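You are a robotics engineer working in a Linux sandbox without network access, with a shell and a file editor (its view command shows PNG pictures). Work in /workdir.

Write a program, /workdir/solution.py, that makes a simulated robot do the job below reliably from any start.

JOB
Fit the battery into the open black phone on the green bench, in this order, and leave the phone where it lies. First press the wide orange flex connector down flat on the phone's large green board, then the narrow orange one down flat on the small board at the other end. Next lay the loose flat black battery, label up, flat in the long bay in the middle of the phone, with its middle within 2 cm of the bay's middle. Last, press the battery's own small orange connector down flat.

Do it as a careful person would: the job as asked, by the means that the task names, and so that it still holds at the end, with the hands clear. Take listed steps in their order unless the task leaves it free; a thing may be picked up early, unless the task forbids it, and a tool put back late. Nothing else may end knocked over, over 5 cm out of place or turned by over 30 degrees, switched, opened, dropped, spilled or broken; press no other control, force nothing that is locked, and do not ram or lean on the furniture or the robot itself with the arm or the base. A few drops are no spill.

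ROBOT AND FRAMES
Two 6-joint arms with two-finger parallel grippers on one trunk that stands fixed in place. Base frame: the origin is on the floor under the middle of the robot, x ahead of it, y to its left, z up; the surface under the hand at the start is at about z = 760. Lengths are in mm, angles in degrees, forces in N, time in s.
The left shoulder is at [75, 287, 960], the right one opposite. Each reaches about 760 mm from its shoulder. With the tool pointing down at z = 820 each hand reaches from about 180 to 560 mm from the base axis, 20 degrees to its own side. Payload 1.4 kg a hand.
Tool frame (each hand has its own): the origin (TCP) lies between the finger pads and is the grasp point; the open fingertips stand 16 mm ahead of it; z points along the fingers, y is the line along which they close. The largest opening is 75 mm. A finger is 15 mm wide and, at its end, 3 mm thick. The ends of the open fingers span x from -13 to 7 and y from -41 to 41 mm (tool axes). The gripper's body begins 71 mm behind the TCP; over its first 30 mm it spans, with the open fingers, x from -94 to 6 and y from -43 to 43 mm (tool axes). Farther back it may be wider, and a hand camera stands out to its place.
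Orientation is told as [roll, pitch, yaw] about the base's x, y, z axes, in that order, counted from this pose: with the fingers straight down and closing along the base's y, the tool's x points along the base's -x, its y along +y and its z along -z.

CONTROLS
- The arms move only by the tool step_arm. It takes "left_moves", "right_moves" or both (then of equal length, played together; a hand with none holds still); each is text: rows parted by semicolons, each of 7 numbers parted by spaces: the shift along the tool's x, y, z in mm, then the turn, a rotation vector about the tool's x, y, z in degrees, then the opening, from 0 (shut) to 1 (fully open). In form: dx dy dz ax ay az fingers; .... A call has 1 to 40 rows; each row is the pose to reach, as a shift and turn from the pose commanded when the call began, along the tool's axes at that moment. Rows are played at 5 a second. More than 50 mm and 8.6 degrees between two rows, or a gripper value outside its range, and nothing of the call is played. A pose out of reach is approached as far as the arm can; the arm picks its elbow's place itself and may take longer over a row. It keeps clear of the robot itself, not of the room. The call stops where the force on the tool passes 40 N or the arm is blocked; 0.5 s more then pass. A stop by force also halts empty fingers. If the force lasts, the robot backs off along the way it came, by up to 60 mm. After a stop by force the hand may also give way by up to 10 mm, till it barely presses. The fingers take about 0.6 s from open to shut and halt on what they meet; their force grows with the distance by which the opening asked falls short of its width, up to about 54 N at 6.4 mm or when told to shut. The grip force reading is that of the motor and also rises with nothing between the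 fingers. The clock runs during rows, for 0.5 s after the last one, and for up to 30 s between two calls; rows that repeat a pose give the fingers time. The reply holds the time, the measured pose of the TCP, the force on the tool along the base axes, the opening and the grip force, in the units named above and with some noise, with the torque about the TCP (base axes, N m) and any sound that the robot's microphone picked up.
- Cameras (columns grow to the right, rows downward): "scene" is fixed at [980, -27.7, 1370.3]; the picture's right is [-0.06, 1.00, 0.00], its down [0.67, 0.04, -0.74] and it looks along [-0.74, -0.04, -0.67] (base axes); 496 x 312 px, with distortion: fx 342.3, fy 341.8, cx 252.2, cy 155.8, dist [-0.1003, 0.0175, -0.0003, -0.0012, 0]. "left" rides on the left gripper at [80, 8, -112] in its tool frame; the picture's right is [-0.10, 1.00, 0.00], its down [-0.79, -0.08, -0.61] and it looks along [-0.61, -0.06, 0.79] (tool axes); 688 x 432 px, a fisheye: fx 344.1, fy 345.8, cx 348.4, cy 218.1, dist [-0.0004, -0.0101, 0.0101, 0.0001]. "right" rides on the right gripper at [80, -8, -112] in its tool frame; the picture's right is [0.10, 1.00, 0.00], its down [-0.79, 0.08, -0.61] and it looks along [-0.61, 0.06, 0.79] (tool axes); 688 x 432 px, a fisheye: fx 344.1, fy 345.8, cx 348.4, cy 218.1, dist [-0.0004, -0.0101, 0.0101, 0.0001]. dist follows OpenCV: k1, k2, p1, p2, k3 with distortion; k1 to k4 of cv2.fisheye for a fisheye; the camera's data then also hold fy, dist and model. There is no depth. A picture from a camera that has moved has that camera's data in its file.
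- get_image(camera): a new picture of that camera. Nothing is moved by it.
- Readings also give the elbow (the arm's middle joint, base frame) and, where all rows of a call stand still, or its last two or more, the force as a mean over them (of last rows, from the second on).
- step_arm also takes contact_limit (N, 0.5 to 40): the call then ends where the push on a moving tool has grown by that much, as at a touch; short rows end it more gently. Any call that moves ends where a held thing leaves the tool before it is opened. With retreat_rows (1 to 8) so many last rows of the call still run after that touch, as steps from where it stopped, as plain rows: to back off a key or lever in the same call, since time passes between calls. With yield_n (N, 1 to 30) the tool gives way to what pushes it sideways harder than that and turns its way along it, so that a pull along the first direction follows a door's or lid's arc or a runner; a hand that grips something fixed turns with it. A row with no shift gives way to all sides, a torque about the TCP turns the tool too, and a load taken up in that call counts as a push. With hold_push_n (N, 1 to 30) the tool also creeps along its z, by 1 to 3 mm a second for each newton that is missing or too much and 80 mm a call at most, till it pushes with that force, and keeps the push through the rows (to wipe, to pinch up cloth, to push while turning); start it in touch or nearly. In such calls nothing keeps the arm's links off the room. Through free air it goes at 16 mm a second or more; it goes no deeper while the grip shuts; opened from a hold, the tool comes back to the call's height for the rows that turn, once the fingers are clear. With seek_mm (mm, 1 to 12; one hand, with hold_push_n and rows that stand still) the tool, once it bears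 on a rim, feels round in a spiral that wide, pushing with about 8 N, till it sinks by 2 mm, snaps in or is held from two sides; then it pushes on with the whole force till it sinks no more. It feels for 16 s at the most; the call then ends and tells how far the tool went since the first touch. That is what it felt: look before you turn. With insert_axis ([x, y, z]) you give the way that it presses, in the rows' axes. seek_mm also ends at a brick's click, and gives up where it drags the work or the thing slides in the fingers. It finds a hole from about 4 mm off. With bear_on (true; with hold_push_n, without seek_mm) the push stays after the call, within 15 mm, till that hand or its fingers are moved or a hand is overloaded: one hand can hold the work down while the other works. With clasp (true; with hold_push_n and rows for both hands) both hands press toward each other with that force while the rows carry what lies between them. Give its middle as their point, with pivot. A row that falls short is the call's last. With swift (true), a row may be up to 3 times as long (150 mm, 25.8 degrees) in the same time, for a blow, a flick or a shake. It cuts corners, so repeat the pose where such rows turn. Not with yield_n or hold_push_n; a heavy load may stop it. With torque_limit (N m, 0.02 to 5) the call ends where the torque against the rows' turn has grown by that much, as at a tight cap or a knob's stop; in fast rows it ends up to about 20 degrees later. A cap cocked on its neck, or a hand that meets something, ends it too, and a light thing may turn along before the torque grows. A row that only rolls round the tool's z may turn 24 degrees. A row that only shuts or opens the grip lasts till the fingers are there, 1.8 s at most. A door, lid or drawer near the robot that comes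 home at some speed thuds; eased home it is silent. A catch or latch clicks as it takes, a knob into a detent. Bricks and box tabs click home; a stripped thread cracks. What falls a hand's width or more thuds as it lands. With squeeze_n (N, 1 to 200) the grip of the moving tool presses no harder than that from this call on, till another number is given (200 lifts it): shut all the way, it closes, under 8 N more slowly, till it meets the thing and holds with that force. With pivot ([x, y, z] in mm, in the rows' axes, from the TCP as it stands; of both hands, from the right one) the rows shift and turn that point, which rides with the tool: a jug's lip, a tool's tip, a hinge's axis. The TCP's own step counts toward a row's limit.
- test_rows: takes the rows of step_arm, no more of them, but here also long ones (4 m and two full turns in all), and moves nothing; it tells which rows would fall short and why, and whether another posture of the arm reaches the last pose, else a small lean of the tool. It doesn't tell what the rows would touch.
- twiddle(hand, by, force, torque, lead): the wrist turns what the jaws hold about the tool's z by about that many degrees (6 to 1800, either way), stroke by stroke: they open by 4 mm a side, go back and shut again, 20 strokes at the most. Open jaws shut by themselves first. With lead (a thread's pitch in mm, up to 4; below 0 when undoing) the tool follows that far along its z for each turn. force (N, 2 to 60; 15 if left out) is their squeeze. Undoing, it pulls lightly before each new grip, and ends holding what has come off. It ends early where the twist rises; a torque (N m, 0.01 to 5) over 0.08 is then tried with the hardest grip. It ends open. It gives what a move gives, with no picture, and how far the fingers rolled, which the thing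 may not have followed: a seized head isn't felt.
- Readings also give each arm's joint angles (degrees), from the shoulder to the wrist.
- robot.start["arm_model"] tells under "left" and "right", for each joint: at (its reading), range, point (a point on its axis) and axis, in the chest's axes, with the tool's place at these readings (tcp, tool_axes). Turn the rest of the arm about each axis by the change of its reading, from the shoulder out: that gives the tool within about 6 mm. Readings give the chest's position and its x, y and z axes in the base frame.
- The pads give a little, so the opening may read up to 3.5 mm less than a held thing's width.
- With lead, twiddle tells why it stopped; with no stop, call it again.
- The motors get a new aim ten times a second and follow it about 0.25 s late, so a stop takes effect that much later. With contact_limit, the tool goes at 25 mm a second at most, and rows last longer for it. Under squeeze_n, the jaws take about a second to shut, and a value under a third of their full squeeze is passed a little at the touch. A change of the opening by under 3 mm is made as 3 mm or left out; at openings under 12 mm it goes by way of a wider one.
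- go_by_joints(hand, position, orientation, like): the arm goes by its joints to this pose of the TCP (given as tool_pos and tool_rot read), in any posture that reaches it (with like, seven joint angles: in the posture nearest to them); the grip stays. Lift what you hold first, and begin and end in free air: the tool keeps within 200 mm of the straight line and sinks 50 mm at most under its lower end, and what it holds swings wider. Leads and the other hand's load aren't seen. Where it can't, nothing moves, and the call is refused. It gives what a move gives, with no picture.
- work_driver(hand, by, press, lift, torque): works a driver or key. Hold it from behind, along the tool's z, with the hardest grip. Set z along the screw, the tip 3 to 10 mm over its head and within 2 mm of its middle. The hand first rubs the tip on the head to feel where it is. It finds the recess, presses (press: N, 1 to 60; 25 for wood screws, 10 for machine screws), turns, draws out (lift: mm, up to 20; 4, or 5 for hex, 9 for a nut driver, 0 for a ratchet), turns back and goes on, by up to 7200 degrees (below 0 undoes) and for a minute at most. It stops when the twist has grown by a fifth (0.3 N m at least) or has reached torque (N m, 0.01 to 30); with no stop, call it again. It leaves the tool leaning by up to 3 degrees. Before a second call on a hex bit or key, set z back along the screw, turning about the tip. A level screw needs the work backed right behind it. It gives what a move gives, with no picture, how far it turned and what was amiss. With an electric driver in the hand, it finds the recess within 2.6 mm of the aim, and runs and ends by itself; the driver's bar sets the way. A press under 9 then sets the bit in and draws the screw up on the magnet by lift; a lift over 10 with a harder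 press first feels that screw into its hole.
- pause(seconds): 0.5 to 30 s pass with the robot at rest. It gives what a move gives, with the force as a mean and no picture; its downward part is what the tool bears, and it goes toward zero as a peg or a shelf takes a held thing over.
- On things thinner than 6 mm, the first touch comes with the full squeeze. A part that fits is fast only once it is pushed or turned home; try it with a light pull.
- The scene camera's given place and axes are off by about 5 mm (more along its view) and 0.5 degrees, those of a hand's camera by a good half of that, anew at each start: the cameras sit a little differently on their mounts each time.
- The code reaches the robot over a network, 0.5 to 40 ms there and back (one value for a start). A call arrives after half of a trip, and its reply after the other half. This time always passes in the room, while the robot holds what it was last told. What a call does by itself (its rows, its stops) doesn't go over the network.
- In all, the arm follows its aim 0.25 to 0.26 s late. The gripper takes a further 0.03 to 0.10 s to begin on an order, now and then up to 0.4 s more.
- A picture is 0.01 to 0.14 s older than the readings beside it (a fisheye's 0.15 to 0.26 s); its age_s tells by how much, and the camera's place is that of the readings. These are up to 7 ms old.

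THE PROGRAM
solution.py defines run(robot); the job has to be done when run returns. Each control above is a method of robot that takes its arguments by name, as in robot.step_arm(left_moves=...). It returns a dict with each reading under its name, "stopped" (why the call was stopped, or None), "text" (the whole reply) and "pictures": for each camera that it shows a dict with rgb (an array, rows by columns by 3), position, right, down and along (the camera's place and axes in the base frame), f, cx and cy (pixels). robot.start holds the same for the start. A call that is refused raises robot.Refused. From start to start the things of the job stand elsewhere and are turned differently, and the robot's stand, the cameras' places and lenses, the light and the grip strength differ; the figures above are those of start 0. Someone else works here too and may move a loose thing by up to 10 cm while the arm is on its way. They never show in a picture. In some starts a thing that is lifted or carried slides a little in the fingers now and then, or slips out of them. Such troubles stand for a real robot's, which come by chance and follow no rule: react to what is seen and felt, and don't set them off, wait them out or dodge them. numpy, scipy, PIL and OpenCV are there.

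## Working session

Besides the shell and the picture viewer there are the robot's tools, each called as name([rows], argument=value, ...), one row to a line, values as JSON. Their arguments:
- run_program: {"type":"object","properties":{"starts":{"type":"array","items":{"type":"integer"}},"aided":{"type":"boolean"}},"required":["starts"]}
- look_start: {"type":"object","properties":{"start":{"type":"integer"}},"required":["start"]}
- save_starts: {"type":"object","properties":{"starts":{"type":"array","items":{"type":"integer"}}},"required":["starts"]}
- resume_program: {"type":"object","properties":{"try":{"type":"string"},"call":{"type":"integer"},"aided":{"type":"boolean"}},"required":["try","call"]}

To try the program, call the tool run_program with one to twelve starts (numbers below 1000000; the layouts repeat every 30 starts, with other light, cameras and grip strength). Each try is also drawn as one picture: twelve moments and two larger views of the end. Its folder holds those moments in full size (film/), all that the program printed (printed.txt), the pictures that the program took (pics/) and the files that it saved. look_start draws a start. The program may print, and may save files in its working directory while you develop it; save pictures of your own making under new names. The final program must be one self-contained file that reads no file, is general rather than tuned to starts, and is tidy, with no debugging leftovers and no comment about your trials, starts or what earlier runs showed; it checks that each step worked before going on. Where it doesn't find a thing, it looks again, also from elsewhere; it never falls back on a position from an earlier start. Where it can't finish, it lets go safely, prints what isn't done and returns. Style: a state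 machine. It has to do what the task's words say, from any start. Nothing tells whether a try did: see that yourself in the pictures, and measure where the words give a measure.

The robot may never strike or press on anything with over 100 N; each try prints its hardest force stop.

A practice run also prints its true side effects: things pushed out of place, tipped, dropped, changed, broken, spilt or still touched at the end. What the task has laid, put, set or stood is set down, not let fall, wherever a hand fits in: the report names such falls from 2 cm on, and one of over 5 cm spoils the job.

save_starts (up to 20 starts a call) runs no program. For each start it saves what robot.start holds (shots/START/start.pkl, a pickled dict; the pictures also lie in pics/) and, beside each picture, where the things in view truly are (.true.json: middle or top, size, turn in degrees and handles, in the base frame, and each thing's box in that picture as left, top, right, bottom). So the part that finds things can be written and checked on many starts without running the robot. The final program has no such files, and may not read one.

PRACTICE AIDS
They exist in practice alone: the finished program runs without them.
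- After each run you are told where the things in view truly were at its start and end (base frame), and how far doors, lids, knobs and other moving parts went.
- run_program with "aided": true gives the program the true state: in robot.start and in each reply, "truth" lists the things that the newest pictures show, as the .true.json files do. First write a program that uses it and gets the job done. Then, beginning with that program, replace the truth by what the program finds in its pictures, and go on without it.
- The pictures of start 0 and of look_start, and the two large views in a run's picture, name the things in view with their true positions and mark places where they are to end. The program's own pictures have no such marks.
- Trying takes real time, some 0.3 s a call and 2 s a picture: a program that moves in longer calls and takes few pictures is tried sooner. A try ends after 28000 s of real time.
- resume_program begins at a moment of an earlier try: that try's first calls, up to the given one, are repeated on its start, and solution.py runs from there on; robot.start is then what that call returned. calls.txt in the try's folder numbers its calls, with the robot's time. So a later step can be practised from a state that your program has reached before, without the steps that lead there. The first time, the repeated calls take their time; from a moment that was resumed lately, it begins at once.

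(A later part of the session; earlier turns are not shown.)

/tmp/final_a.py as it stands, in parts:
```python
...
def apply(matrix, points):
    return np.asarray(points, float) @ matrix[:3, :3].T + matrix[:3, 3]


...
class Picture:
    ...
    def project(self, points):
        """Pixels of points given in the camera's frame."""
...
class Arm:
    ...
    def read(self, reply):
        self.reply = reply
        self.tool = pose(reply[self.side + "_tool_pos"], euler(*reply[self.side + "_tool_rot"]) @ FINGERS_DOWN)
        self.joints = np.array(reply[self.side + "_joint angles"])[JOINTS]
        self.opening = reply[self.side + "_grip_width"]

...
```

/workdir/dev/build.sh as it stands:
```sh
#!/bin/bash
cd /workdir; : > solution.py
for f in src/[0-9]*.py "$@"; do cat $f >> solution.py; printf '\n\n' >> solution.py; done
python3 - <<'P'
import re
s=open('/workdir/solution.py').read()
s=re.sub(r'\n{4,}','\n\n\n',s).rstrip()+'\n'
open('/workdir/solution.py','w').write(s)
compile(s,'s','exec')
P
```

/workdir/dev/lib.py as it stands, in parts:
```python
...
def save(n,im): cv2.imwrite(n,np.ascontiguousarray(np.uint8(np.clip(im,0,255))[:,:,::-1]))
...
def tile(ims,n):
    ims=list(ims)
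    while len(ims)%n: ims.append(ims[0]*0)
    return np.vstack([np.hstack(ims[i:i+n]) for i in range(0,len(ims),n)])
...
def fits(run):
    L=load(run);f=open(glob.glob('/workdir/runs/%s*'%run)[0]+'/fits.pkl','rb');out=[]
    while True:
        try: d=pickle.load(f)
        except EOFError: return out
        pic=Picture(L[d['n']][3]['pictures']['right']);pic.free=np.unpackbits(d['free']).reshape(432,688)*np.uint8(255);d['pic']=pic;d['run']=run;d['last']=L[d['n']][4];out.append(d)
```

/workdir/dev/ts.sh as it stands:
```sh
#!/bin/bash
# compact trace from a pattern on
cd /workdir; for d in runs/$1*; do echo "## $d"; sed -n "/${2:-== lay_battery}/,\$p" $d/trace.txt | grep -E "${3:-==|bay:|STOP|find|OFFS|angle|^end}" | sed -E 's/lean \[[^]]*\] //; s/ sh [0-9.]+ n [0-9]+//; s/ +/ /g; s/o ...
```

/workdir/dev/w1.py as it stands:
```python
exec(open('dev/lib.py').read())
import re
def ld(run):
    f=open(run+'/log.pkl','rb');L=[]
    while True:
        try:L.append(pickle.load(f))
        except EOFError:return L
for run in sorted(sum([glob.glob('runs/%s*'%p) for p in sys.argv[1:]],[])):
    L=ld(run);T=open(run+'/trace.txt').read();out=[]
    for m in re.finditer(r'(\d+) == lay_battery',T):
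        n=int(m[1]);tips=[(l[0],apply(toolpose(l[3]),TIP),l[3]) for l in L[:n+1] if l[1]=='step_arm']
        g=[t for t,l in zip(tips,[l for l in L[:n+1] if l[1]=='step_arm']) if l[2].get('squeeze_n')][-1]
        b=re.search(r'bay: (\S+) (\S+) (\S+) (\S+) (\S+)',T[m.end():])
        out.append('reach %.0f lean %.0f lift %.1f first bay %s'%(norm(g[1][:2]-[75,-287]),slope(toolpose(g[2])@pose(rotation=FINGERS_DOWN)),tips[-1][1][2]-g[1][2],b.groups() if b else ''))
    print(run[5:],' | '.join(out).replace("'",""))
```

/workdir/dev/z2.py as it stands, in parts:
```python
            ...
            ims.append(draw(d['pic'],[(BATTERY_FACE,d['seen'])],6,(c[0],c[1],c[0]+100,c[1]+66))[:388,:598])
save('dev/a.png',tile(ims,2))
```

run_program(starts=[140,170,167,174,175,177])

```text
start 140: the program ran to its end; ended at 170 s after 146 calls; force stops 0; side effects: none; picture: runs/032_start140/film.png
truly, at the start (base frame, mm): wide flex connector middle [500.0, -36.0, 770.0], turned to 24.1 degrees (shut 0.0, open 100.0); narrow flex connector middle [432.0, -113.0, 770.0], turned to 22.0 degrees (shut 0.0, open 100.0); phone battery middle [603.0, 16.0, 762.0], turned -135.0 degrees; open black phone middle [473.0, -61.0, 766.0], turned -136.0 degrees; insulating tape roll middle [376.0, -261.0, 768.0], turned -135.0 degrees; antenna lead middle [286.0, -157.0, 761.0]; charging board middle [417.0, -106.0, 767.0], turned -136.0 degrees; pry stick middle [379.0, -297.0, 762.0], turned -29.0 degrees; screw tray middle [303.0, -310.0, 769.0], turned -135.0 degrees; packed screen guard middle [475.0, -59.0, 761.0], turned -136.0 degrees; main board middle [513.0, -22.0, 768.0], turned -138.0 degrees; cross-head precision screwdriver middle [370.0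, -406.0, 767.0], turned -140.0 degrees; opening pick middle [293.0, -405.0, 761.0], turned -135.0 degrees; USB plug middle [481.0, 258.0, 745.0], turned -47.0 degrees; star precision screwdriver middle [393.0, -434.0, 767.0], turned -136.0 degrees; station power switch middle [627.0, -61.0, 859.0], turned to -11.0 degrees (shut -11.0, open 11.0)
truly, at the end (base frame, mm): wide flex connector middle [501.0, -36.0, 768.0], turned to 1.4 degrees (shut 0.0, open 100.0); narrow flex connector middle [433.0, -114.0, 768.0], turned to 1.5 degrees (shut 0.0, open 100.0); phone battery middle [463.0, -71.0, 769.0], turned -137.0 degrees; open black phone middle [474.0, -61.0, 766.0], turned -136.0 degrees; battery connector middle [515.0, -53.0, 769.0], turned to -0.0 degrees (shut 0.0, open 100.0); station power switch middle [627.0, -61.0, 859.0], turned to -11.0 degrees (shut -11.0, open 11.0); main board middle [514.0, -22.0, 767.0], turned -138.0 degrees; packed screen guard middle [476.0, -59.0, 761.0], turned -136.0 degrees; air dial middle [619.0, -57.0, 800.0], turned to 135.0 degrees (shut 0.0, open 270.0); heat dial middle [654.0, -22.0, 800.0], turned to 135.0 degrees (shut 0.0, open 270.0); charging board middle [418.0, -106.0, 767.0], turned -136.0 degrees; front camera module middle [438.0, -154.0, 762.0], turned -135.0 degrees; hot air station middle [759.0, -105.0, 844.0], turned -135.0 degrees; insulating tape roll middle [376.0, -261.0, 768.0], turned -135.0 degrees; antenna lead middle [286.0, -157.0, 761.0]; back cover middle [626.0, -286.0, 761.0], turned -132.0 degrees
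truly, parts that move: wide flex connector turns from 0 (shut) to 100 (open) degrees: 24.1 at the start, 1.2 to 24.1 on the way, 1.4 at the end; narrow flex connector turns from 0 (shut) to 100 (open) degrees: 22 at the start, 0.3 to 22 on the way, 1.5 at the end; station power switch turns from -11 (shut) to 11 (open) degrees: -11 at the start, -11 to -11 on the way, -11 at the end; air dial turns from 0 (shut) to 270 (open) degrees: 135 at the start, 135 to 135 on the way, 135 at the end; heat dial turns from 0 (shut) to 270 (open) degrees: 135 at the start, 135 to 135 on the way, 135 at the end; spare socket switch turns from -11 (shut) to 11 (open) degrees: -11 at the start, -11 to -11 on the way, -11 at the end; tweezer arm turns from 0 (shut) to 4 (open) degrees: -0 at the start, -0 to -0 on the way, -0 at the end; battery connector turns from 0 (shut) to 100 (open) degrees: 55 at the start, -0 to 55 on the way, -0 at the end
The battery is fitted.

start 170: the program ran to its end; ended at 175 s after 152 calls; force stops 0; side effects: none; picture: runs/032_start170/film.png
truly, at the start (base frame, mm): wide flex connector middle [500.0, -36.0, 770.0], turned to 24.1 degrees (shut 0.0, open 100.0); narrow flex connector middle [432.0, -113.0, 770.0], turned to 22.0 degrees (shut 0.0, open 100.0); phone battery middle [603.0, 16.0, 762.0], turned -135.0 degrees; open black phone middle [473.0, -61.0, 766.0], turned -136.0 degrees; insulating tape roll middle [376.0, -261.0, 768.0], turned -135.0 degrees; front camera module middle [438.0, -154.0, 762.0], turned -135.0 degrees; pry stick middle [379.0, -297.0, 762.0], turned -29.0 degrees; charging board middle [417.0, -106.0, 767.0], turned -136.0 degrees; antenna lead middle [286.0, -157.0,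 761.0]; screw tray middle [303.0, -310.0, 769.0], turned -135.0 degrees; cross-head precision screwdriver middle [370.0, -406.0, 767.0], turned -140.0 degrees; packed screen guard middle [475.0, -59.0, 761.0], turned -136.0 degrees; star precision screwdriver middle [393.0, -434.0, 767.0], turned -136.0 degrees; opening pick middle [293.0, -405.0, 761.0], turned -135.0 degrees; main board middle [513.0, -22.0, 768.0], turned -138.0 degrees; tweezer arm middle [519.0, -399.0, 765.0], turned to -0.0 degrees (shut 0.0, open 4.0)
truly, at the end (base frame, mm): wide flex connector middle [502.0, -34.0, 768.0], turned to 1.4 degrees (shut 0.0, open 100.0); narrow flex connector middle [433.0, -112.0, 768.0], turned to 1.5 degrees (shut 0.0, open 100.0); phone battery middle [464.0, -69.0, 769.0], turned -137.0 degrees; open black phone middle [474.0, -59.0, 766.0], turned -136.0 degrees; battery connector middle [517.0, -51.0, 769.0], turned to -0.0 degrees (shut 0.0, open 100.0); station power switch middle [627.0, -61.0, 859.0], turned to -11.0 degrees (shut -11.0, open 11.0); main board middle [515.0, -20.0, 767.0], turned -139.0 degrees; air dial middle [619.0, -57.0, 800.0], turned to 135.0 degrees (shut 0.0, open 270.0); packed screen guard middle [476.0, -58.0, 761.0], turned -136.0 degrees; heat dial middle [654.0, -22.0, 800.0], turned to 135.0 degrees (shut 0.0, open 270.0); charging board middle [419.0, -104.0, 767.0], turned -136.0 degrees; front camera module middle [438.0, -154.0, 762.0], turned -135.0 degrees; hot air station middle [759.0, -105.0, 844.0], turned -135.0 degrees; insulating tape roll middle [376.0, -261.0, 768.0], turned -135.0 degrees; antenna lead middle [286.0, -157.0, 761.0]; back cover middle [626.0, -286.0, 761.0], turned -132.0 degrees
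truly, parts that move: wide flex connector turns from 0 (shut) to 100 (open) degrees: 24.1 at the start, 1.2 to 24.1 on the way, 1.4 at the end; narrow flex connector turns from 0 (shut) to 100 (open) degrees: 22 at the start, 0.3 to 22 on the way, 1.5 at the end; tweezer arm turns from 0 (shut) to 4 (open) degrees: -0 at the start, -0 to -0 on the way, -0 at the end; air dial turns from 0 (shut) to 270 (open) degrees: 135 at the start, 135 to 135 on the way, 135 at the end; heat dial turns from 0 (shut) to 270 (open) degrees: 135 at the start, 135 to 135 on the way, 135 at the end; spare socket switch turns from -11 (shut) to 11 (open) degrees: -11 at the start, -11 to -11 on the way, -11 at the end; station power switch turns from -11 (shut) to 11 (open) degrees: -11 at the start, -11 to -11 on the way, -11 at the end; battery connector turns from 0 (shut) to 100 (open) degrees: 55 at the start, -0 to 55 on the way, -0 at the end
The battery is fitted.

start 167: the program ran to its end; ended at 178 s after 159 calls; force stops 0; side effects: none; picture: runs/032_start167/film.png
truly, at the start (base frame, mm): wide flex connector middle [500.0, -107.0, 770.0], turned to 24.1 degrees (shut 0.0, open 100.0); narrow flex connector middle [432.0, -184.0, 770.0], turned to 22.0 degrees (shut 0.0, open 100.0); phone battery middle [617.0, -78.0, 762.0], turned -135.0 degrees; open black phone middle [473.0, -131.0, 766.0], turned -136.0 degrees; antenna lead middle [286.0, -228.0, 761.0]; charging board middle [417.0, -176.0, 767.0], turned -136.0 degrees; insulating tape roll middle [376.0, -332.0, 768.0], turned -135.0 degrees; packed screen guard middle [475.0, -129.0, 761.0], turned -136.0 degrees; pry stick middle [379.0, -367.0, 762.0], turned -29.0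 degrees; USB plug middle [481.0, 187.0, 745.0], turned -47.0 degrees; screw tray middle [303.0, -380.0, 769.0], turned -135.0 degrees; main board middle [513.0, -93.0, 768.0], turned -138.0 degrees; phone charger middle [513.0, 217.0, 745.0], turned -47.0 degrees; charger socket switch middle [486.0, 266.0, 739.0], turned to 11.0 degrees (shut -11.0, open 11.0); spare socket switch middle [471.0, 282.0, 739.0], turned to -11.0 degrees (shut -11.0, open 11.0); station power switch middle [627.0, -132.0, 859.0], turned to -11.0 degrees (shut -11.0, open 11.0)
truly, at the end (base frame, mm): wide flex connector middle [500.0, -107.0, 768.0], turned to 1.4 degrees (shut 0.0, open 100.0); narrow flex connector middle [431.0, -185.0, 768.0], turned to 1.5 degrees (shut 0.0, open 100.0); phone battery middle [461.0, -142.0, 769.0], turned -136.0 degrees; open black phone middle [472.0, -132.0, 766.0], turned -136.0 degrees; battery connector middle [514.0, -124.0, 769.0], turned to -0.0 degrees (shut 0.0, open 100.0); station power switch middle [627.0, -132.0, 859.0], turned to -11.0 degrees (shut -11.0, open 11.0); main board middle [512.0, -93.0, 767.0], turned -138.0 degrees; air dial middle [619.0, -127.0, 800.0], turned to 135.0 degrees (shut 0.0, open 270.0); packed screen guard middle [475.0, -130.0, 761.0], turned -136.0 degrees; heat dial middle [654.0, -92.0, 800.0], turned to 135.0 degrees (shut 0.0, open 270.0); charging board middle [416.0, -177.0, 767.0], turned -136.0 degrees; front camera module middle [437.0, -225.0, 762.0], turned -136.0 degrees; hot air station middle [759.0, -176.0, 844.0], turned -135.0 degrees; insulating tape roll middle [376.0, -332.0, 768.0], turned -135.0 degrees; antenna lead middle [286.0, -228.0, 761.0]; back cover middle [626.0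, -357.0, 761.0], turned -132.0 degrees
truly, parts that move: wide flex connector turns from 0 (shut) to 100 (open) degrees: 24.1 at the start, 1.2 to 24.1 on the way, 1.4 at the end; narrow flex connector turns from 0 (shut) to 100 (open) degrees: 22 at the start, 0.4 to 22 on the way, 1.5 at the end; charger socket switch turns from -11 (shut) to 11 (open) degrees: 11 at the start, 11 to 11 on the way, 11 at the end; spare socket switch turns from -11 (shut) to 11 (open) degrees: -11 at the start, -11 to -11 on the way, -11 at the end; station power switch turns from -11 (shut) to 11 (open) degrees: -11 at the start, -11 to -11 on the way, -11 at the end; air dial turns from 0 (shut) to 270 (open) degrees: 135 at the start, 135 to 135 on the way, 135 at the end; heat dial turns from 0 (shut) to 270 (open) degrees: 135 at the start, 135 to 135 on the way, 135 at the end; tweezer arm turns from 0 (shut) to 4 (open) degrees: -0 at the start, -0 to -0 on the way, -0 at the end
The battery is fitted.

start 174: the program ran to its end; ended at 146 s after 119 calls; force stops 0; side effects: none; picture: runs/032_start174/film.png
truly, at the start (base frame, mm): wide flex connector middle [465.0, -71.0, 770.0], turned to 24.1 degrees (shut 0.0, open 100.0); narrow flex connector middle [397.0, -148.0, 770.0], turned to 22.0 degrees (shut 0.0, open 100.0); phone battery middle [557.0, 45.0, 762.0], turned -135.0 degrees; open black phone middle [438.0, -96.0, 766.0], turned -136.0 degrees; charging board middle [382.0, -141.0, 767.0], turned -136.0 degrees; antenna lead middle [251.0, -192.0, 761.0]; packed screen guard middle [440.0, -94.0, 761.0], turned -136.0 degrees; insulating tape roll middle [341.0, -296.0, 768.0], turned -135.0 degrees; USB plug middle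 [446.0, 223.0, 745.0], turned -47.0 degrees; main board middle [478.0, -57.0, 768.0], turned -138.0 degrees; pry stick middle [344.0, -332.0, 762.0], turned -29.0 degrees; phone charger middle [478.0, 253.0, 745.0], turned -47.0 degrees; screw tray middle [268.0, -345.0, 769.0], turned -135.0 degrees; station power switch middle [591.0, -96.0, 859.0], turned to -11.0 degrees (shut -11.0, open 11.0); charger socket switch middle [450.0, 301.0, 739.0], turned to 11.0 degrees (shut -11.0, open 11.0); spare socket switch middle [435.0, 317.0, 739.0], turned to -11.0 degrees (shut -11.0, open 11.0)
truly, at the end (base frame, mm): wide flex connector middle [466.0, -70.0, 768.0], turned to 1.4 degrees (shut 0.0, open 100.0); narrow flex connector middle [398.0, -148.0, 768.0], turned to 1.6 degrees (shut 0.0, open 100.0); phone battery middle [428.0, -105.0, 769.0], turned -137.0 degrees; open black phone middle [439.0, -95.0, 766.0], turned -136.0 degrees; battery connector middle [481.0, -88.0, 769.0], turned to -0.0 degrees (shut 0.0, open 100.0); station power switch middle [591.0, -96.0, 859.0], turned to -11.0 degrees (shut -11.0, open 11.0); power key middle [479.0, -110.0, 766.0], slid to -0.0 (shut 0.0, open 1.0); main board middle [479.0, -57.0, 767.0], turned -138.0 degrees; air dial middle [584.0, -92.0, 800.0], turned to 135.0 degrees (shut 0.0, open 270.0); packed screen guard middle [440.0, -94.0, 761.0], turned -136.0 degrees; heat dial middle [619.0, -57.0, 800.0], turned to 135.0 degrees (shut 0.0, open 270.0); charging board middle [383.0, -140.0, 767.0], turned -136.0 degrees; front camera module middle [402.0, -189.0, 762.0], turned -136.0 degrees; hot air station middle [723.0, -141.0, 844.0], turned -135.0 degrees; insulating tape roll middle [341.0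, -296.0, 768.0], turned -135.0 degrees; antenna lead middle [251.0, -192.0, 761.0]
truly, parts that move: wide flex connector turns from 0 (shut) to 100 (open) degrees: 24.1 at the start, 1.2 to 24.1 on the way, 1.4 at the end; narrow flex connector turns from 0 (shut) to 100 (open) degrees: 22 at the start, 0.6 to 22 on the way, 1.6 at the end; station power switch turns from -11 (shut) to 11 (open) degrees: -11 at the start, -11 to -11 on the way, -11 at the end; charger socket switch turns from -11 (shut) to 11 (open) degrees: 11 at the start, 11 to 11 on the way, 11 at the end; spare socket switch turns from -11 (shut) to 11 (open) degrees: -11 at the start, -11 to -11 on the way, -11 at the end; air dial turns from 0 (shut) to 270 (open) degrees: 135 at the start, 135 to 135 on the way, 135 at the end; heat dial turns from 0 (shut) to 270 (open) degrees: 135 at the start, 135 to 135 on the way, 135 at the end; tweezer arm turns from 0 (shut) to 4 (open) degrees: -0 at the start, -0 to -0 on the way, -0 at the end
The battery is fitted.

start 175: the program ran to its end; ended at 185 s after 153 calls; force stops 0; side effects: none; picture: runs/032_start175/film.png
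truly, at the start (base frame, mm): wide flex connector middle [465.0, -71.0, 770.0], turned to 24.1 degrees (shut 0.0, open 100.0); narrow flex connector middle [397.0, -148.0, 770.0], turned to 22.0 degrees (shut 0.0, open 100.0); phone battery middle [543.0, 79.0, 762.0], turned -135.0 degrees; open black phone middle [437.0, -96.0, 766.0], turned -136.0 degrees; battery connector middle [593.0, 97.0, 769.0], turned to 55.0 degrees (shut 0.0, open 100.0); charging board middle [382.0, -141.0, 767.0], turned -136.0 degrees; front camera module middle [402.0, -189.0, 762.0], turned -135.0 degrees; packed screen guard middle [440.0, -94.0, 761.0], turned -136.0 degrees; antenna lead middle [251.0, -192.0, 761.0]; insulating tape roll middle [341.0, -296.0, 768.0], turned -135.0 degrees; main board middle [478.0, -57.0, 768.0], turned -138.0 degrees; pry stick middle [344.0, -332.0, 762.0], turned -29.0 degrees; station power switch middle [591.0, -96.0, 859.0], turned to -11.0 degrees (shut -11.0, open 11.0); screw tray middle [268.0, -345.0, 769.0], turned -135.0 degrees; air dial middle [584.0, -92.0, 800.0], turned to 135.0 degrees (shut 0.0, open 270.0); USB plug middle [446.0, 223.0, 745.0], turned -47.0 degrees
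truly, at the end (base frame, mm): wide flex connector middle [462.0, -73.0, 768.0], turned to 1.4 degrees (shut 0.0, open 100.0); narrow flex connector middle [393.0, -150.0, 768.0], turned to 1.6 degrees (shut 0.0, open 100.0); phone battery middle [423.0, -108.0, 769.0], turned -140.0 degrees; open black phone middle [434.0, -98.0, 766.0], turned -137.0 degrees; battery connector middle [477.0, -93.0, 769.0], turned to -0.0 degrees (shut 0.0, open 100.0); station power switch middle [591.0, -96.0, 859.0], turned to -11.0 degrees (shut -11.0, open 11.0); power key middle [475.0, -113.0, 766.0], slid to -0.0 (shut 0.0, open 1.0); main board middle [475.0, -59.0, 767.0], turned -138.0 degrees; packed screen guard middle [439.0, -95.0, 761.0], turned -137.0 degrees; air dial middle [584.0, -92.0, 800.0], turned to 135.0 degrees (shut 0.0, open 270.0); charging board middle [379.0, -142.0, 767.0], turned -137.0 degrees; heat dial middle [619.0, -57.0, 800.0], turned to 135.0 degrees (shut 0.0, open 270.0); front camera module middle [401.0, -190.0, 762.0], turned -137.0 degrees; hot air station middle [723.0, -141.0, 844.0], turned -135.0 degrees; insulating tape roll middle [341.0, -296.0, 768.0], turned -135.0 degrees; antenna lead middle [251.0, -192.0, 761.0]
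truly, parts that move: wide flex connector turns from 0 (shut) to 100 (open) degrees: 24.1 at the start, 1.2 to 24.1 on the way, 1.4 at the end; narrow flex connector turns from 0 (shut) to 100 (open) degrees: 22 at the start, 0.3 to 22 on the way, 1.6 at the end; battery connector turns from 0 (shut) to 100 (open) degrees: 55 at the start, -0 to 55 on the way, -0 at the end; station power switch turns from -11 (shut) to 11 (open) degrees: -11 at the start, -11 to -11 on the way, -11 at the end; air dial turns from 0 (shut) to 270 (open) degrees: 135 at the start, 135 to 135 on the way, 135 at the end; spare socket switch turns from -11 (shut) to 11 (open) degrees: -11 at the start, -11 to -11 on the way, -11 at the end; heat dial turns from 0 (shut) to 270 (open) degrees: 135 at the start, 135 to 135 on the way, 135 at the end; tweezer arm turns from 0 (shut) to 4 (open) degrees: -0 at the start, -0 to -0 on the way, -0 at the end
The battery is fitted.

start 177: the program ran to its end; ended at 141 s after 118 calls; force stops 0; side effects: none; picture: runs/032_start177/film.png
truly, at the start (base frame, mm): wide flex connector middle [465.0, -71.0, 770.0], turned to 24.1 degrees (shut 0.0, open 100.0); narrow flex connector middle [397.0, -148.0, 770.0], turned to 22.0 degrees (shut 0.0, open 100.0); phone battery middle [538.0, 35.0, 762.0], turned -135.0 degrees; open black phone middle [437.0, -96.0, 766.0], turned -136.0 degrees; charging board middle [382.0, -141.0, 767.0], turned -136.0 degrees; front camera module middle [402.0, -189.0, 762.0], turned -135.0 degrees; packed screen guard middle [440.0, -94.0, 761.0], turned -136.0 degrees; antenna lead middle [251.0, -192.0, 761.0]; main board middle [478.0, -57.0, 768.0], turned -138.0 degrees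; insulating tape roll middle [341.0, -296.0, 768.0], turned -135.0 degrees; station power switch middle [591.0, -96.0, 859.0], turned to -11.0 degrees (shut -11.0, open 11.0); pry stick middle [344.0, -332.0, 762.0], turned -29.0 degrees; air dial middle [584.0, -92.0, 800.0], turned to 135.0 degrees (shut 0.0, open 270.0); screw tray middle [268.0, -345.0, 769.0], turned -135.0 degrees; heat dial middle [619.0, -57.0, 800.0], turned to 135.0 degrees (shut 0.0, open 270.0); cross-head precision screwdriver middle [335.0, -441.0, 767.0], turned -140.0 degrees
truly, at the end (base frame, mm): wide flex connector middle [466.0, -71.0, 768.0], turned to 1.4 degrees (shut 0.0, open 100.0); narrow flex connector middle [397.0, -148.0, 768.0], turned to 1.5 degrees (shut 0.0, open 100.0); phone battery middle [427.0, -106.0, 769.0], turned -138.0 degrees; open black phone middle [438.0, -96.0, 766.0], turned -136.0 degrees; battery connector middle [480.0, -89.0, 769.0], turned to -0.0 degrees (shut 0.0, open 100.0); station power switch middle [591.0, -96.0, 859.0], turned to -11.0 degrees (shut -11.0, open 11.0); main board middle [478.0, -57.0, 767.0], turned -138.0 degrees; packed screen guard middle [440.0, -94.0, 761.0], turned -136.0 degrees; air dial middle [584.0, -92.0, 800.0], turned to 135.0 degrees (shut 0.0, open 270.0); charging board middle [382.0, -141.0, 767.0], turned -136.0 degrees; heat dial middle [619.0, -57.0, 800.0], turned to 135.0 degrees (shut 0.0, open 270.0); front camera module middle [402.0, -189.0, 762.0], turned -135.0 degrees; hot air station middle [723.0, -141.0, 844.0], turned -135.0 degrees; insulating tape roll middle [341.0, -296.0, 768.0], turned -135.0 degrees; antenna lead middle [251.0, -192.0, 761.0]; back cover middle [590.0, -322.0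, 761.0], turned -132.0 degrees
truly, parts that move: wide flex connector turns from 0 (shut) to 100 (open) degrees: 24.1 at the start, 1.2 to 24.1 on the way, 1.4 at the end; narrow flex connector turns from 0 (shut) to 100 (open) degrees: 22 at the start, 0.3 to 22 on the way, 1.5 at the end; station power switch turns from -11 (shut) to 11 (open) degrees: -11 at the start, -11 to -11 on the way, -11 at the end; air dial turns from 0 (shut) to 270 (open) degrees: 135 at the start, 135 to 135 on the way, 135 at the end; heat dial turns from 0 (shut) to 270 (open) degrees: 135 at the start, 135 to 135 on the way, 135 at the end; spare socket switch turns from -11 (shut) to 11 (open) degrees: -11 at the start, -11 to -11 on the way, -11 at the end; tweezer arm turns from 0 (shut) to 4 (open) degrees: -0 at the start, -0 to -0 on the way, -0 at the end; battery connector turns from 0 (shut) to 100 (open) degrees: 55 at the start, -0 to 55 on the way, -0 at the end
The battery is fitted.
```

```bash
cd /workdir; dev/ts.sh 032_start175 | cut -c1-420; python3 dev/w1.py 032; for d in runs/030* runs/032*; do echo -n "${d#runs/}: "; grep -oE "== (nudge|drag|fold_tab|press_tab|press_wide|press_narrow|find_battery|recover)" $d/trace.txt | sort | uniq -c | awk '$1>1||/nudge|drag/{printf "%s x%s ",$3,$1}'; echo; done
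```

```text
## runs/032_start175
81 == lay_battery 
 84 z21.6 -6.5 2.0 15.6 0.6 1.0 1.2; 87 z13. -3.5 -1.4 7.0 0.1 0.4 -0.0; 90 z12.7 -2.8 2.0 6.8 -0.1 0.3 0.0; 92 z17. -0.8 0.6 11.1 -0.7 -0.2 -0.1; 95 z12.3 -0.2 -0.7 6.4 -1.0 -0.1 -0.3; 98 z12.3 0.1 0.5 6.4 -0.6 -0.2 -0.1;
100 == check_battery 
 102 z67.9 -0.4 -0.0 0.3 0.6 0.5 -0.0;
102 == fold_tab 
113 == press_tab 
 angle tab 7.0 
127 == check_battery 
 129 z60.9 -0.5 0.0 -0.1 0.5 0.3 -3.1;
129 == fold_tab 
139 == press_tab 
 angle tab 1.0 
152 == withdraw 
end 153 4
032_start140 reach 602 lean 37 lift 18.6 first bay (-6.3, 0.6, 15.8, 0.2, 1.0)
032_start167 reach 567 lean 29 lift 25.1 first bay (-0.6, 0.9, 16.1, -0.3, 0.5)
032_start170 reach 603 lean 39 lift 19.3 first bay (-7.9, 1.7, 15.6, 0.1, 1.2)
032_start174 reach 583 lean 33 lift 20.5 first bay (-6.5, 5.5, 15.8, 1.5, 1.0)
032_start175 reach 602 lean 36 lift 19.0 first bay (-6.5, 2.0, 15.6, 0.6, 1.0)
032_start177 reach 559 lean 28 lift 17.6 first bay (-4.6, 2.5, 16.5, 0.1, 1.1)
030_start120: 
030_start121: 
030_start122: 
030_start123: find_battery x2 
030_start124: nudge x1 
030_start125: 
030_start126: 
030_start127: 
030_start128: 
030_start129: find_battery x4 recover x3 
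030_start130: 
030_start131: 
032_start140: drag x1 
032_start167: drag x1 
032_start170: drag x1 
032_start174: 
032_start175: fold_tab x2 press_tab x2 
032_start177: 
```

```bash
cd /workdir; sed -n '/102 == fold_tab/,$p' runs/032_start175/trace.txt | sed -E 's/ +/ /g' | cut -c1-120; cat > dev/w2.py <<'P'
exec(open('dev/lib.py').read())
F=[d for d in fits(sys.argv[1]) if int(sys.argv[2])<=d['n']<=int(sys.argv[3]) and d['thing']=='B']
ims=[]
for d in F:
    c=d['pic'].project(apply(d['seen'],[48,-22,5]));x,y=np.int32(c)
    im=np.uint8(255*(np.clip(d['pic'].rgb,0,255)/255)**.7);im=np.pad(im,((60,60),(60,60),(0,0)))[y+10:y+110,x+10:x+110]
    im=cv2.resize(im,None,fx=2.5,fy=2.5,interpolation=cv2.INTER_CUBIC);cv2.putText(im,str(d['n']),(3,14),0,.5,(255,255,0));ims.append(im)
save('dev/a.png',tile(ims,5))
P
python3 dev/w2.py 032_start175 102 152
```

```text
102 == fold_tab open 75.0
 104 B tip [ 44.7 -22.9 37.1] lean [ 0.6 -19.9 0.2] sh 0.85 n 114 
 107 B tip [ 42.4 -24.1 17.1] lean [ 0.4 -18.5 0.5] sh 0.86 n 127 
 109 B tip [ 42.5 -23. 17.2] lean [ 0.9 -18.6 -1. ] sh 0.86 n 124 
 110 B tip [ 42.5 -23. 17.1] lean [ 1. -18.5 -1. ] sh 0.87 n 125 
 113 B tip [ 52.8 -22.6 31.4] lean [ -0.1 -20.4 1.8] sh 0.85 n 111 
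113 == press_tab open 0.0
 115 B tip [ 53.4 -22.7 34.4] lean [ 0. -20.4 0.2] sh 0.86 n 109 
 119 B tip [ 52.8 -23.4 15.7] lean [ 0.1 -19.5 -0.1] sh 0.86 n 116 
 127 B tip [ 56.3 -23.3 31. ] lean [ -0.1 -20. 1.8] sh 0.84 n 108 
 angle tab 7.0 
127 == check_battery open 0.0
 129 B tip [26. -0.3 56.1] lean [ -0.2 -10.3 3.4] sh 0.88 n 129 
 129 P tip [12. -2.1 60.9] lean [ 0.3 -10. 0.2] sh 0.97 n 301 bay: -0.5 0.0 -0.1 0.5 0.3 -3.1
129 == fold_tab open 74.6
 131 B tip [ 43.2 -21.1 33.5] lean [ 0.7 -19.6 0.3] sh 0.85 n 115 
 134 B tip [ 43.2 -24.1 14.4] lean [ 0.1 -18.6 -0. ] sh 0.88 n 129 
 136 B tip [ 41.3 -22.8 16.2] lean [ 0.5 -18.3 -0.1] sh 0.88 n 129 
 139 B tip [ 50.4 -23.5 27.5] lean [ 0.1 -19.8 0. ] sh 0.86 n 113 
139 == press_tab open 0.0
 141 B tip [ 50.3 -21. 33.5] lean [ -0.2 -19.8 0.4] sh 0.86 n 112 
 144 B tip [ 52.4 -23.4 15. ] lean [ 0.2 -20.4 -0. ] sh 0.86 n 117 
 [145] heard thud [1.9, 0.8, -0.1]
 152 B tip [ 52.2 -24.1 34.7] lean [ 0.2 -20.6 -0.1] sh 0.84 n 107 
 angle tab 1.0 
152 == withdraw open 0.0
end 153 4
```

View /workdir/dev/a.png

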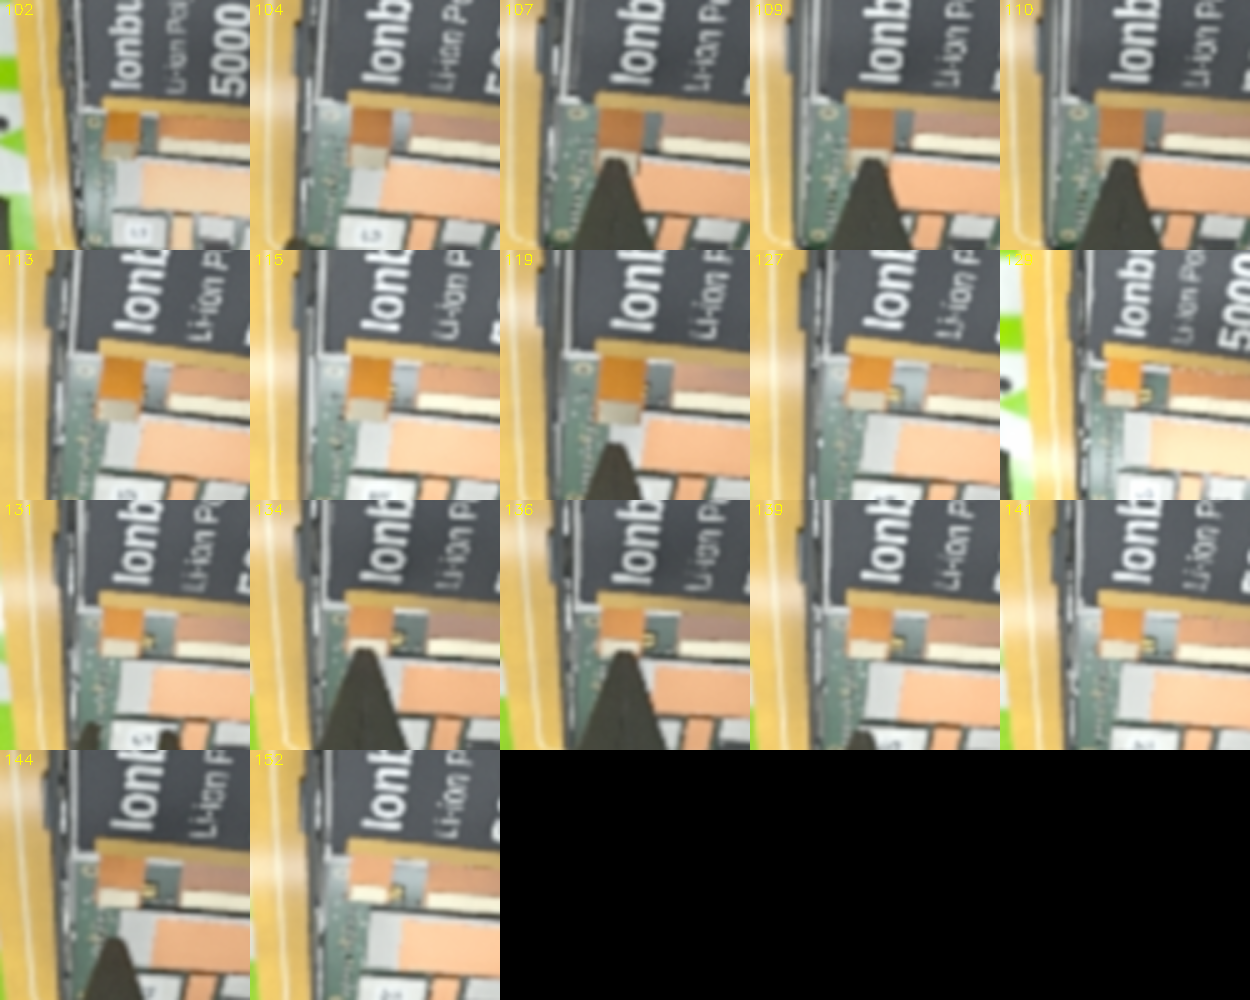

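```bash
cd /workdir; dev/build.sh; cp solution.py /tmp/final_b.py; diff /tmp/final_a.py solution.py; tail -4 solution.py; md5sum solution.py
```

```text
625a626
> CARRY = 35.0  # the height at which the battery is carried: well over the rim, since the arm sags on its way
761c762
<         self.arm.travel(goal(27), pace=15)
---
>         self.carry(goal(CARRY), goal(27))
775c776,777
<         self.arm.travel(pose([0, 0, 25]) @ self.taken_at, pose([0, 0, 2]) @ self.taken_at, pace=10)
---
>         self.carry(pose([0, 0, CARRY]) @ self.taken_at)
>         self.arm.travel(pose([0, 0, 2]) @ self.taken_at, pace=10)
851a854,857
> 
>     def carry(self, *goals):
>         lift = self.taken_at[2, 3] + CARRY - self.arm.tool[2, 3]
>         self.arm.travel(pose([0, 0, max(lift, 0)]) @ self.arm.tool, *goals, pace=15)


def run(robot):
    Job(robot).run()
53576c2f60866bb1f4d1c34dd3663f4c  solution.py
```

run_program(starts=[206,208,209,224,231,249,277,290,317,331,363,405])

```text
start 206: the program ran to its end; ended at 185 s after 154 calls; force stops 0; side effects: none; picture: runs/033_start206/film.png
truly, at the start (base frame, mm): wide flex connector middle [465.0, -71.0, 770.0], turned to 24.1 degrees (shut 0.0, open 100.0); narrow flex connector middle [397.0, -148.0, 770.0], turned to 22.0 degrees (shut 0.0, open 100.0); phone battery middle [507.0, 38.0, 762.0], turned -135.0 degrees; open black phone middle [437.0, -96.0, 766.0], turned -136.0 degrees; USB plug middle [446.0, 223.0, 745.0], turned -47.0 degrees; phone charger middle [478.0, 253.0, 745.0], turned -47.0 degrees; antenna lead middle [251.0, -192.0, 761.0]; charger socket switch middle [450.0, 301.0, 739.0], turned to 11.0 degrees (shut -11.0, open 11.0); charging board middle [382.0,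 -141.0, 767.0], turned -136.0 degrees; main board middle [478.0, -57.0, 768.0], turned -138.0 degrees; spare socket switch middle [435.0, 317.0, 739.0], turned to -11.0 degrees (shut -11.0, open 11.0); insulating tape roll middle [341.0, -296.0, 768.0], turned -135.0 degrees; front camera module middle [402.0, -189.0, 762.0], turned -135.0 degrees; packed screen guard middle [440.0, -94.0, 761.0], turned -136.0 degrees; screw tray middle [268.0, -345.0, 769.0], turned -135.0 degrees; pry stick middle [344.0, -332.0, 762.0], turned -29.0 degrees
truly, at the end (base frame, mm): wide flex connector middle [465.0, -71.0, 768.0], turned to 1.4 degrees (shut 0.0, open 100.0); narrow flex connector middle [397.0, -149.0, 768.0], turned to 1.5 degrees (shut 0.0, open 100.0); phone battery middle [426.0, -107.0, 769.0], turned -137.0 degrees; open black phone middle [437.0, -96.0, 766.0], turned -136.0 degrees; battery connector middle [479.0, -89.0, 769.0], turned to -0.0 degrees (shut 0.0, open 100.0); station power switch middle [591.0, -96.0, 859.0], turned to -11.0 degrees (shut -11.0, open 11.0); main board middle [478.0, -58.0, 767.0], turned -138.0 degrees; air dial middle [584.0, -92.0, 800.0], turned to 135.0 degrees (shut 0.0, open 270.0); packed screen guard middle [440.0, -94.0, 761.0], turned -136.0 degrees; heat dial middle [619.0, -57.0, 800.0], turned to 135.0 degrees (shut 0.0, open 270.0); charging board middle [382.0, -141.0, 767.0], turned -136.0 degrees; front camera module middle [402.0, -189.0, 762.0], turned -136.0 degrees; hot air station middle [723.0, -141.0, 844.0], turned -135.0 degrees; insulating tape roll middle [341.0, -296.0, 768.0], turned -135.0 degrees; antenna lead middle [251.0, -192.0, 761.0]; back cover middle [590.0, -322.0, 761.0],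 turned -132.0 degrees
truly, parts that move: wide flex connector turns from 0 (shut) to 100 (open) degrees: 24.1 at the start, 1.2 to 24.1 on the way, 1.4 at the end; narrow flex connector turns from 0 (shut) to 100 (open) degrees: 22 at the start, 0.3 to 22 on the way, 1.5 at the end; charger socket switch turns from -11 (shut) to 11 (open) degrees: 11 at the start, 11 to 11 on the way, 11 at the end; spare socket switch turns from -11 (shut) to 11 (open) degrees: -11 at the start, -11 to -11 on the way, -11 at the end; station power switch turns from -11 (shut) to 11 (open) degrees: -11 at the start, -11 to -11 on the way, -11 at the end; air dial turns from 0 (shut) to 270 (open) degrees: 135 at the start, 135 to 135 on the way, 135 at the end; heat dial turns from 0 (shut) to 270 (open) degrees: 135 at the start, 135 to 135 on the way, 135 at the end; tweezer arm turns from 0 (shut) to 4 (open) degrees: -0 at the start, -0 to -0 on the way, -0 at the end
Trouble at grasp_battery: the fingers missed the battery.
The battery is fitted.

start 208: the program ran to its end; ended at 168 s after 152 calls; force stops 0; side effects: none; picture: runs/033_start208/film.png
truly, at the start (base frame, mm): wide flex connector middle [429.0, -107.0, 770.0], turned to 24.1 degrees (shut 0.0, open 100.0); narrow flex connector middle [362.0, -184.0, 770.0], turned to 22.0 degrees (shut 0.0, open 100.0); phone battery middle [547.0, -52.0, 762.0], turned -135.0 degrees; open black phone middle [402.0, -131.0, 766.0], turned -136.0 degrees; USB plug middle [410.0, 187.0, 745.0], turned -47.0 degrees; charging board middle [346.0, -176.0, 767.0], turned -136.0 degrees; front camera module middle [367.0, -225.0, 762.0], turned -135.0 degrees; phone charger middle [442.0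, 217.0, 745.0], turned -47.0 degrees; insulating tape roll middle [306.0, -332.0, 768.0], turned -135.0 degrees; main board middle [442.0, -93.0, 768.0], turned -138.0 degrees; antenna lead middle [215.0, -228.0, 761.0]; packed screen guard middle [404.0, -129.0, 761.0], turned -136.0 degrees; charger socket switch middle [415.0, 266.0, 739.0], turned to 11.0 degrees (shut -11.0, open 11.0); pry stick middle [309.0, -367.0, 762.0], turned -29.0 degrees; spare socket switch middle [400.0, 282.0, 739.0], turned to -11.0 degrees (shut -11.0, open 11.0); station power switch middle [556.0, -132.0, 859.0], turned to -11.0 degrees (shut -11.0, open 11.0)
truly, at the end (base frame, mm): wide flex connector middle [432.0, -105.0, 768.0], turned to 1.4 degrees (shut 0.0, open 100.0); narrow flex connector middle [364.0, -183.0, 768.0], turned to 1.6 degrees (shut 0.0, open 100.0); phone battery middle [394.0, -140.0, 769.0], turned -137.0 degrees; open black phone middle [405.0, -130.0, 766.0], turned -136.0 degrees; battery connector middle [447.0, -122.0, 769.0], turned to -0.0 degrees (shut 0.0, open 100.0); station power switch middle [556.0, -132.0, 859.0], turned to -11.0 degrees (shut -11.0, open 11.0); main board middle [445.0, -91.0, 767.0], turned -138.0 degrees; air dial middle [549.0, -127.0, 800.0], turned to 135.0 degrees (shut 0.0, open 270.0); packed screen guard middle [406.0, -129.0, 761.0], turned -136.0 degrees; heat dial middle [584.0, -92.0, 800.0], turned to 135.0 degrees (shut 0.0, open 270.0); charging board middle [349.0, -175.0, 767.0], turned -136.0 degrees; front camera module middle [367.0, -225.0, 762.0], turned -135.0 degrees; hot air station middle [688.0, -176.0, 844.0], turned -135.0 degrees; insulating tape roll middle [306.0, -332.0, 768.0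], turned -135.0 degrees; antenna lead middle [215.0, -228.0, 761.0]; back cover middle [555.0, -357.0, 761.0], turned -132.0 degrees
truly, parts that move: wide flex connector turns from 0 (shut) to 100 (open) degrees: 24.1 at the start, 1.2 to 24.1 on the way, 1.4 at the end; narrow flex connector turns from 0 (shut) to 100 (open) degrees: 22 at the start, 0.2 to 22 on the way, 1.6 at the end; charger socket switch turns from -11 (shut) to 11 (open) degrees: 11 at the start, 11 to 11 on the way, 11 at the end; spare socket switch turns from -11 (shut) to 11 (open) degrees: -11 at the start, -11 to -11 on the way, -11 at the end; station power switch turns from -11 (shut) to 11 (open) degrees: -11 at the start, -11 to -11 on the way, -11 at the end; air dial turns from 0 (shut) to 270 (open) degrees: 135 at the start, 135 to 135 on the way, 135 at the end; heat dial turns from 0 (shut) to 270 (open) degrees: 135 at the start, 135 to 135 on the way, 135 at the end; tweezer arm turns from 0 (shut) to 4 (open) degrees: -0 at the start, -0 to -0 on the way, -0 at the end
The battery is fitted.

start 209: the program ran to its end; ended at 160 s after 138 calls; force stops 0; side effects: none; picture: runs/033_start209/film.png
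truly, at the start (base frame, mm): wide flex connector middle [465.0, -1.0, 770.0], turned to 24.1 degrees (shut 0.0, open 100.0); narrow flex connector middle [397.0, -78.0, 770.0], turned to 22.0 degrees (shut 0.0, open 100.0); phone battery middle [552.0, 110.0, 762.0], turned -135.0 degrees; open black phone middle [437.0, -25.0, 766.0], turned -136.0 degrees; front camera module middle [402.0, -118.0, 762.0], turned -135.0 degrees; charging board middle [382.0, -70.0, 767.0], turned -136.0 degrees; insulating tape roll middle [341.0, -226.0, 768.0], turned -135.0 degrees; antenna lead middle [251.0, -122.0, 761.0]; pry stick middle [344.0, -261.0, 762.0], turned -29.0 degrees; packed screen guard middle [440.0, -23.0, 761.0], turned -136.0 degrees; screw tray middle [268.0, -274.0, 769.0], turned -135.0 degrees; main board middle [478.0, 14.0, 768.0], turned -138.0 degrees; USB plug middle [446.0, 293.0, 745.0], turned -47.0 degrees; cross-head precision screwdriver middle [335.0, -370.0, 767.0], turned -140.0 degrees; phone charger middle [478.0, 323.0, 745.0], turned -47.0 degrees; star precision screwdriver middle [358.0, -399.0, 767.0], turned -136.0 degrees
truly, at the end (base frame, mm): wide flex connector middle [466.0, 1.0, 768.0], turned to 1.4 degrees (shut 0.0, open 100.0); narrow flex connector middle [398.0, -77.0, 768.0], turned to 1.6 degrees (shut 0.0, open 100.0); phone battery middle [428.0, -35.0, 769.0], turned -137.0 degrees; open black phone middle [439.0, -24.0, 766.0], turned -136.0 degrees; battery connector middle [481.0, -17.0, 769.0], turned to -0.0 degrees (shut 0.0, open 100.0); station power switch middle [591.0, -26.0, 859.0], turned to -11.0 degrees (shut -11.0, open 11.0); main board middle [479.0, 14.0, 767.0], turned -138.0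 degrees; packed screen guard middle [440.0, -23.0, 761.0], turned -136.0 degrees; air dial middle [584.0, -21.0, 800.0], turned to 135.0 degrees (shut 0.0, open 270.0); charging board middle [383.0, -69.0, 767.0], turned -136.0 degrees; heat dial middle [619.0, 14.0, 800.0], turned to 135.0 degrees (shut 0.0, open 270.0); front camera module middle [402.0, -118.0, 762.0], turned -135.0 degrees; hot air station middle [723.0, -70.0, 844.0], turned -135.0 degrees; insulating tape roll middle [341.0, -226.0, 768.0], turned -135.0 degrees; antenna lead middle [251.0, -122.0, 761.0]; back cover middle [590.0, -251.0, 761.0], turned -132.0 degrees
truly, parts that move: wide flex connector turns from 0 (shut) to 100 (open) degrees: 24.1 at the start, 1.1 to 24.1 on the way, 1.4 at the end; narrow flex connector turns from 0 (shut) to 100 (open) degrees: 22 at the start, 0.2 to 22 on the way, 1.6 at the end; tweezer arm turns from 0 (shut) to 4 (open) degrees: -0 at the start, -0 to -0 on the way, -0 at the end; spare socket switch turns from -11 (shut) to 11 (open) degrees: -11 at the start, -11 to -11 on the way, -11 at the end; charger socket switch turns from -11 (shut) to 11 (open) degrees: 11 at the start, 11 to 11 on the way, 11 at the end; station power switch turns from -11 (shut) to 11 (open) degrees: -11 at the start, -11 to -11 on the way, -11 at the end; air dial turns from 0 (shut) to 270 (open) degrees: 135 at the start, 135 to 135 on the way, 135 at the end; heat dial turns from 0 (shut) to 270 (open) degrees: 135 at the start, 135 to 135 on the way, 135 at the end
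The battery is fitted.

start 224: the program ran to its end; ended at 165 s after 139 calls; force stops 0; side effects: none; picture: runs/033_start224/film.png
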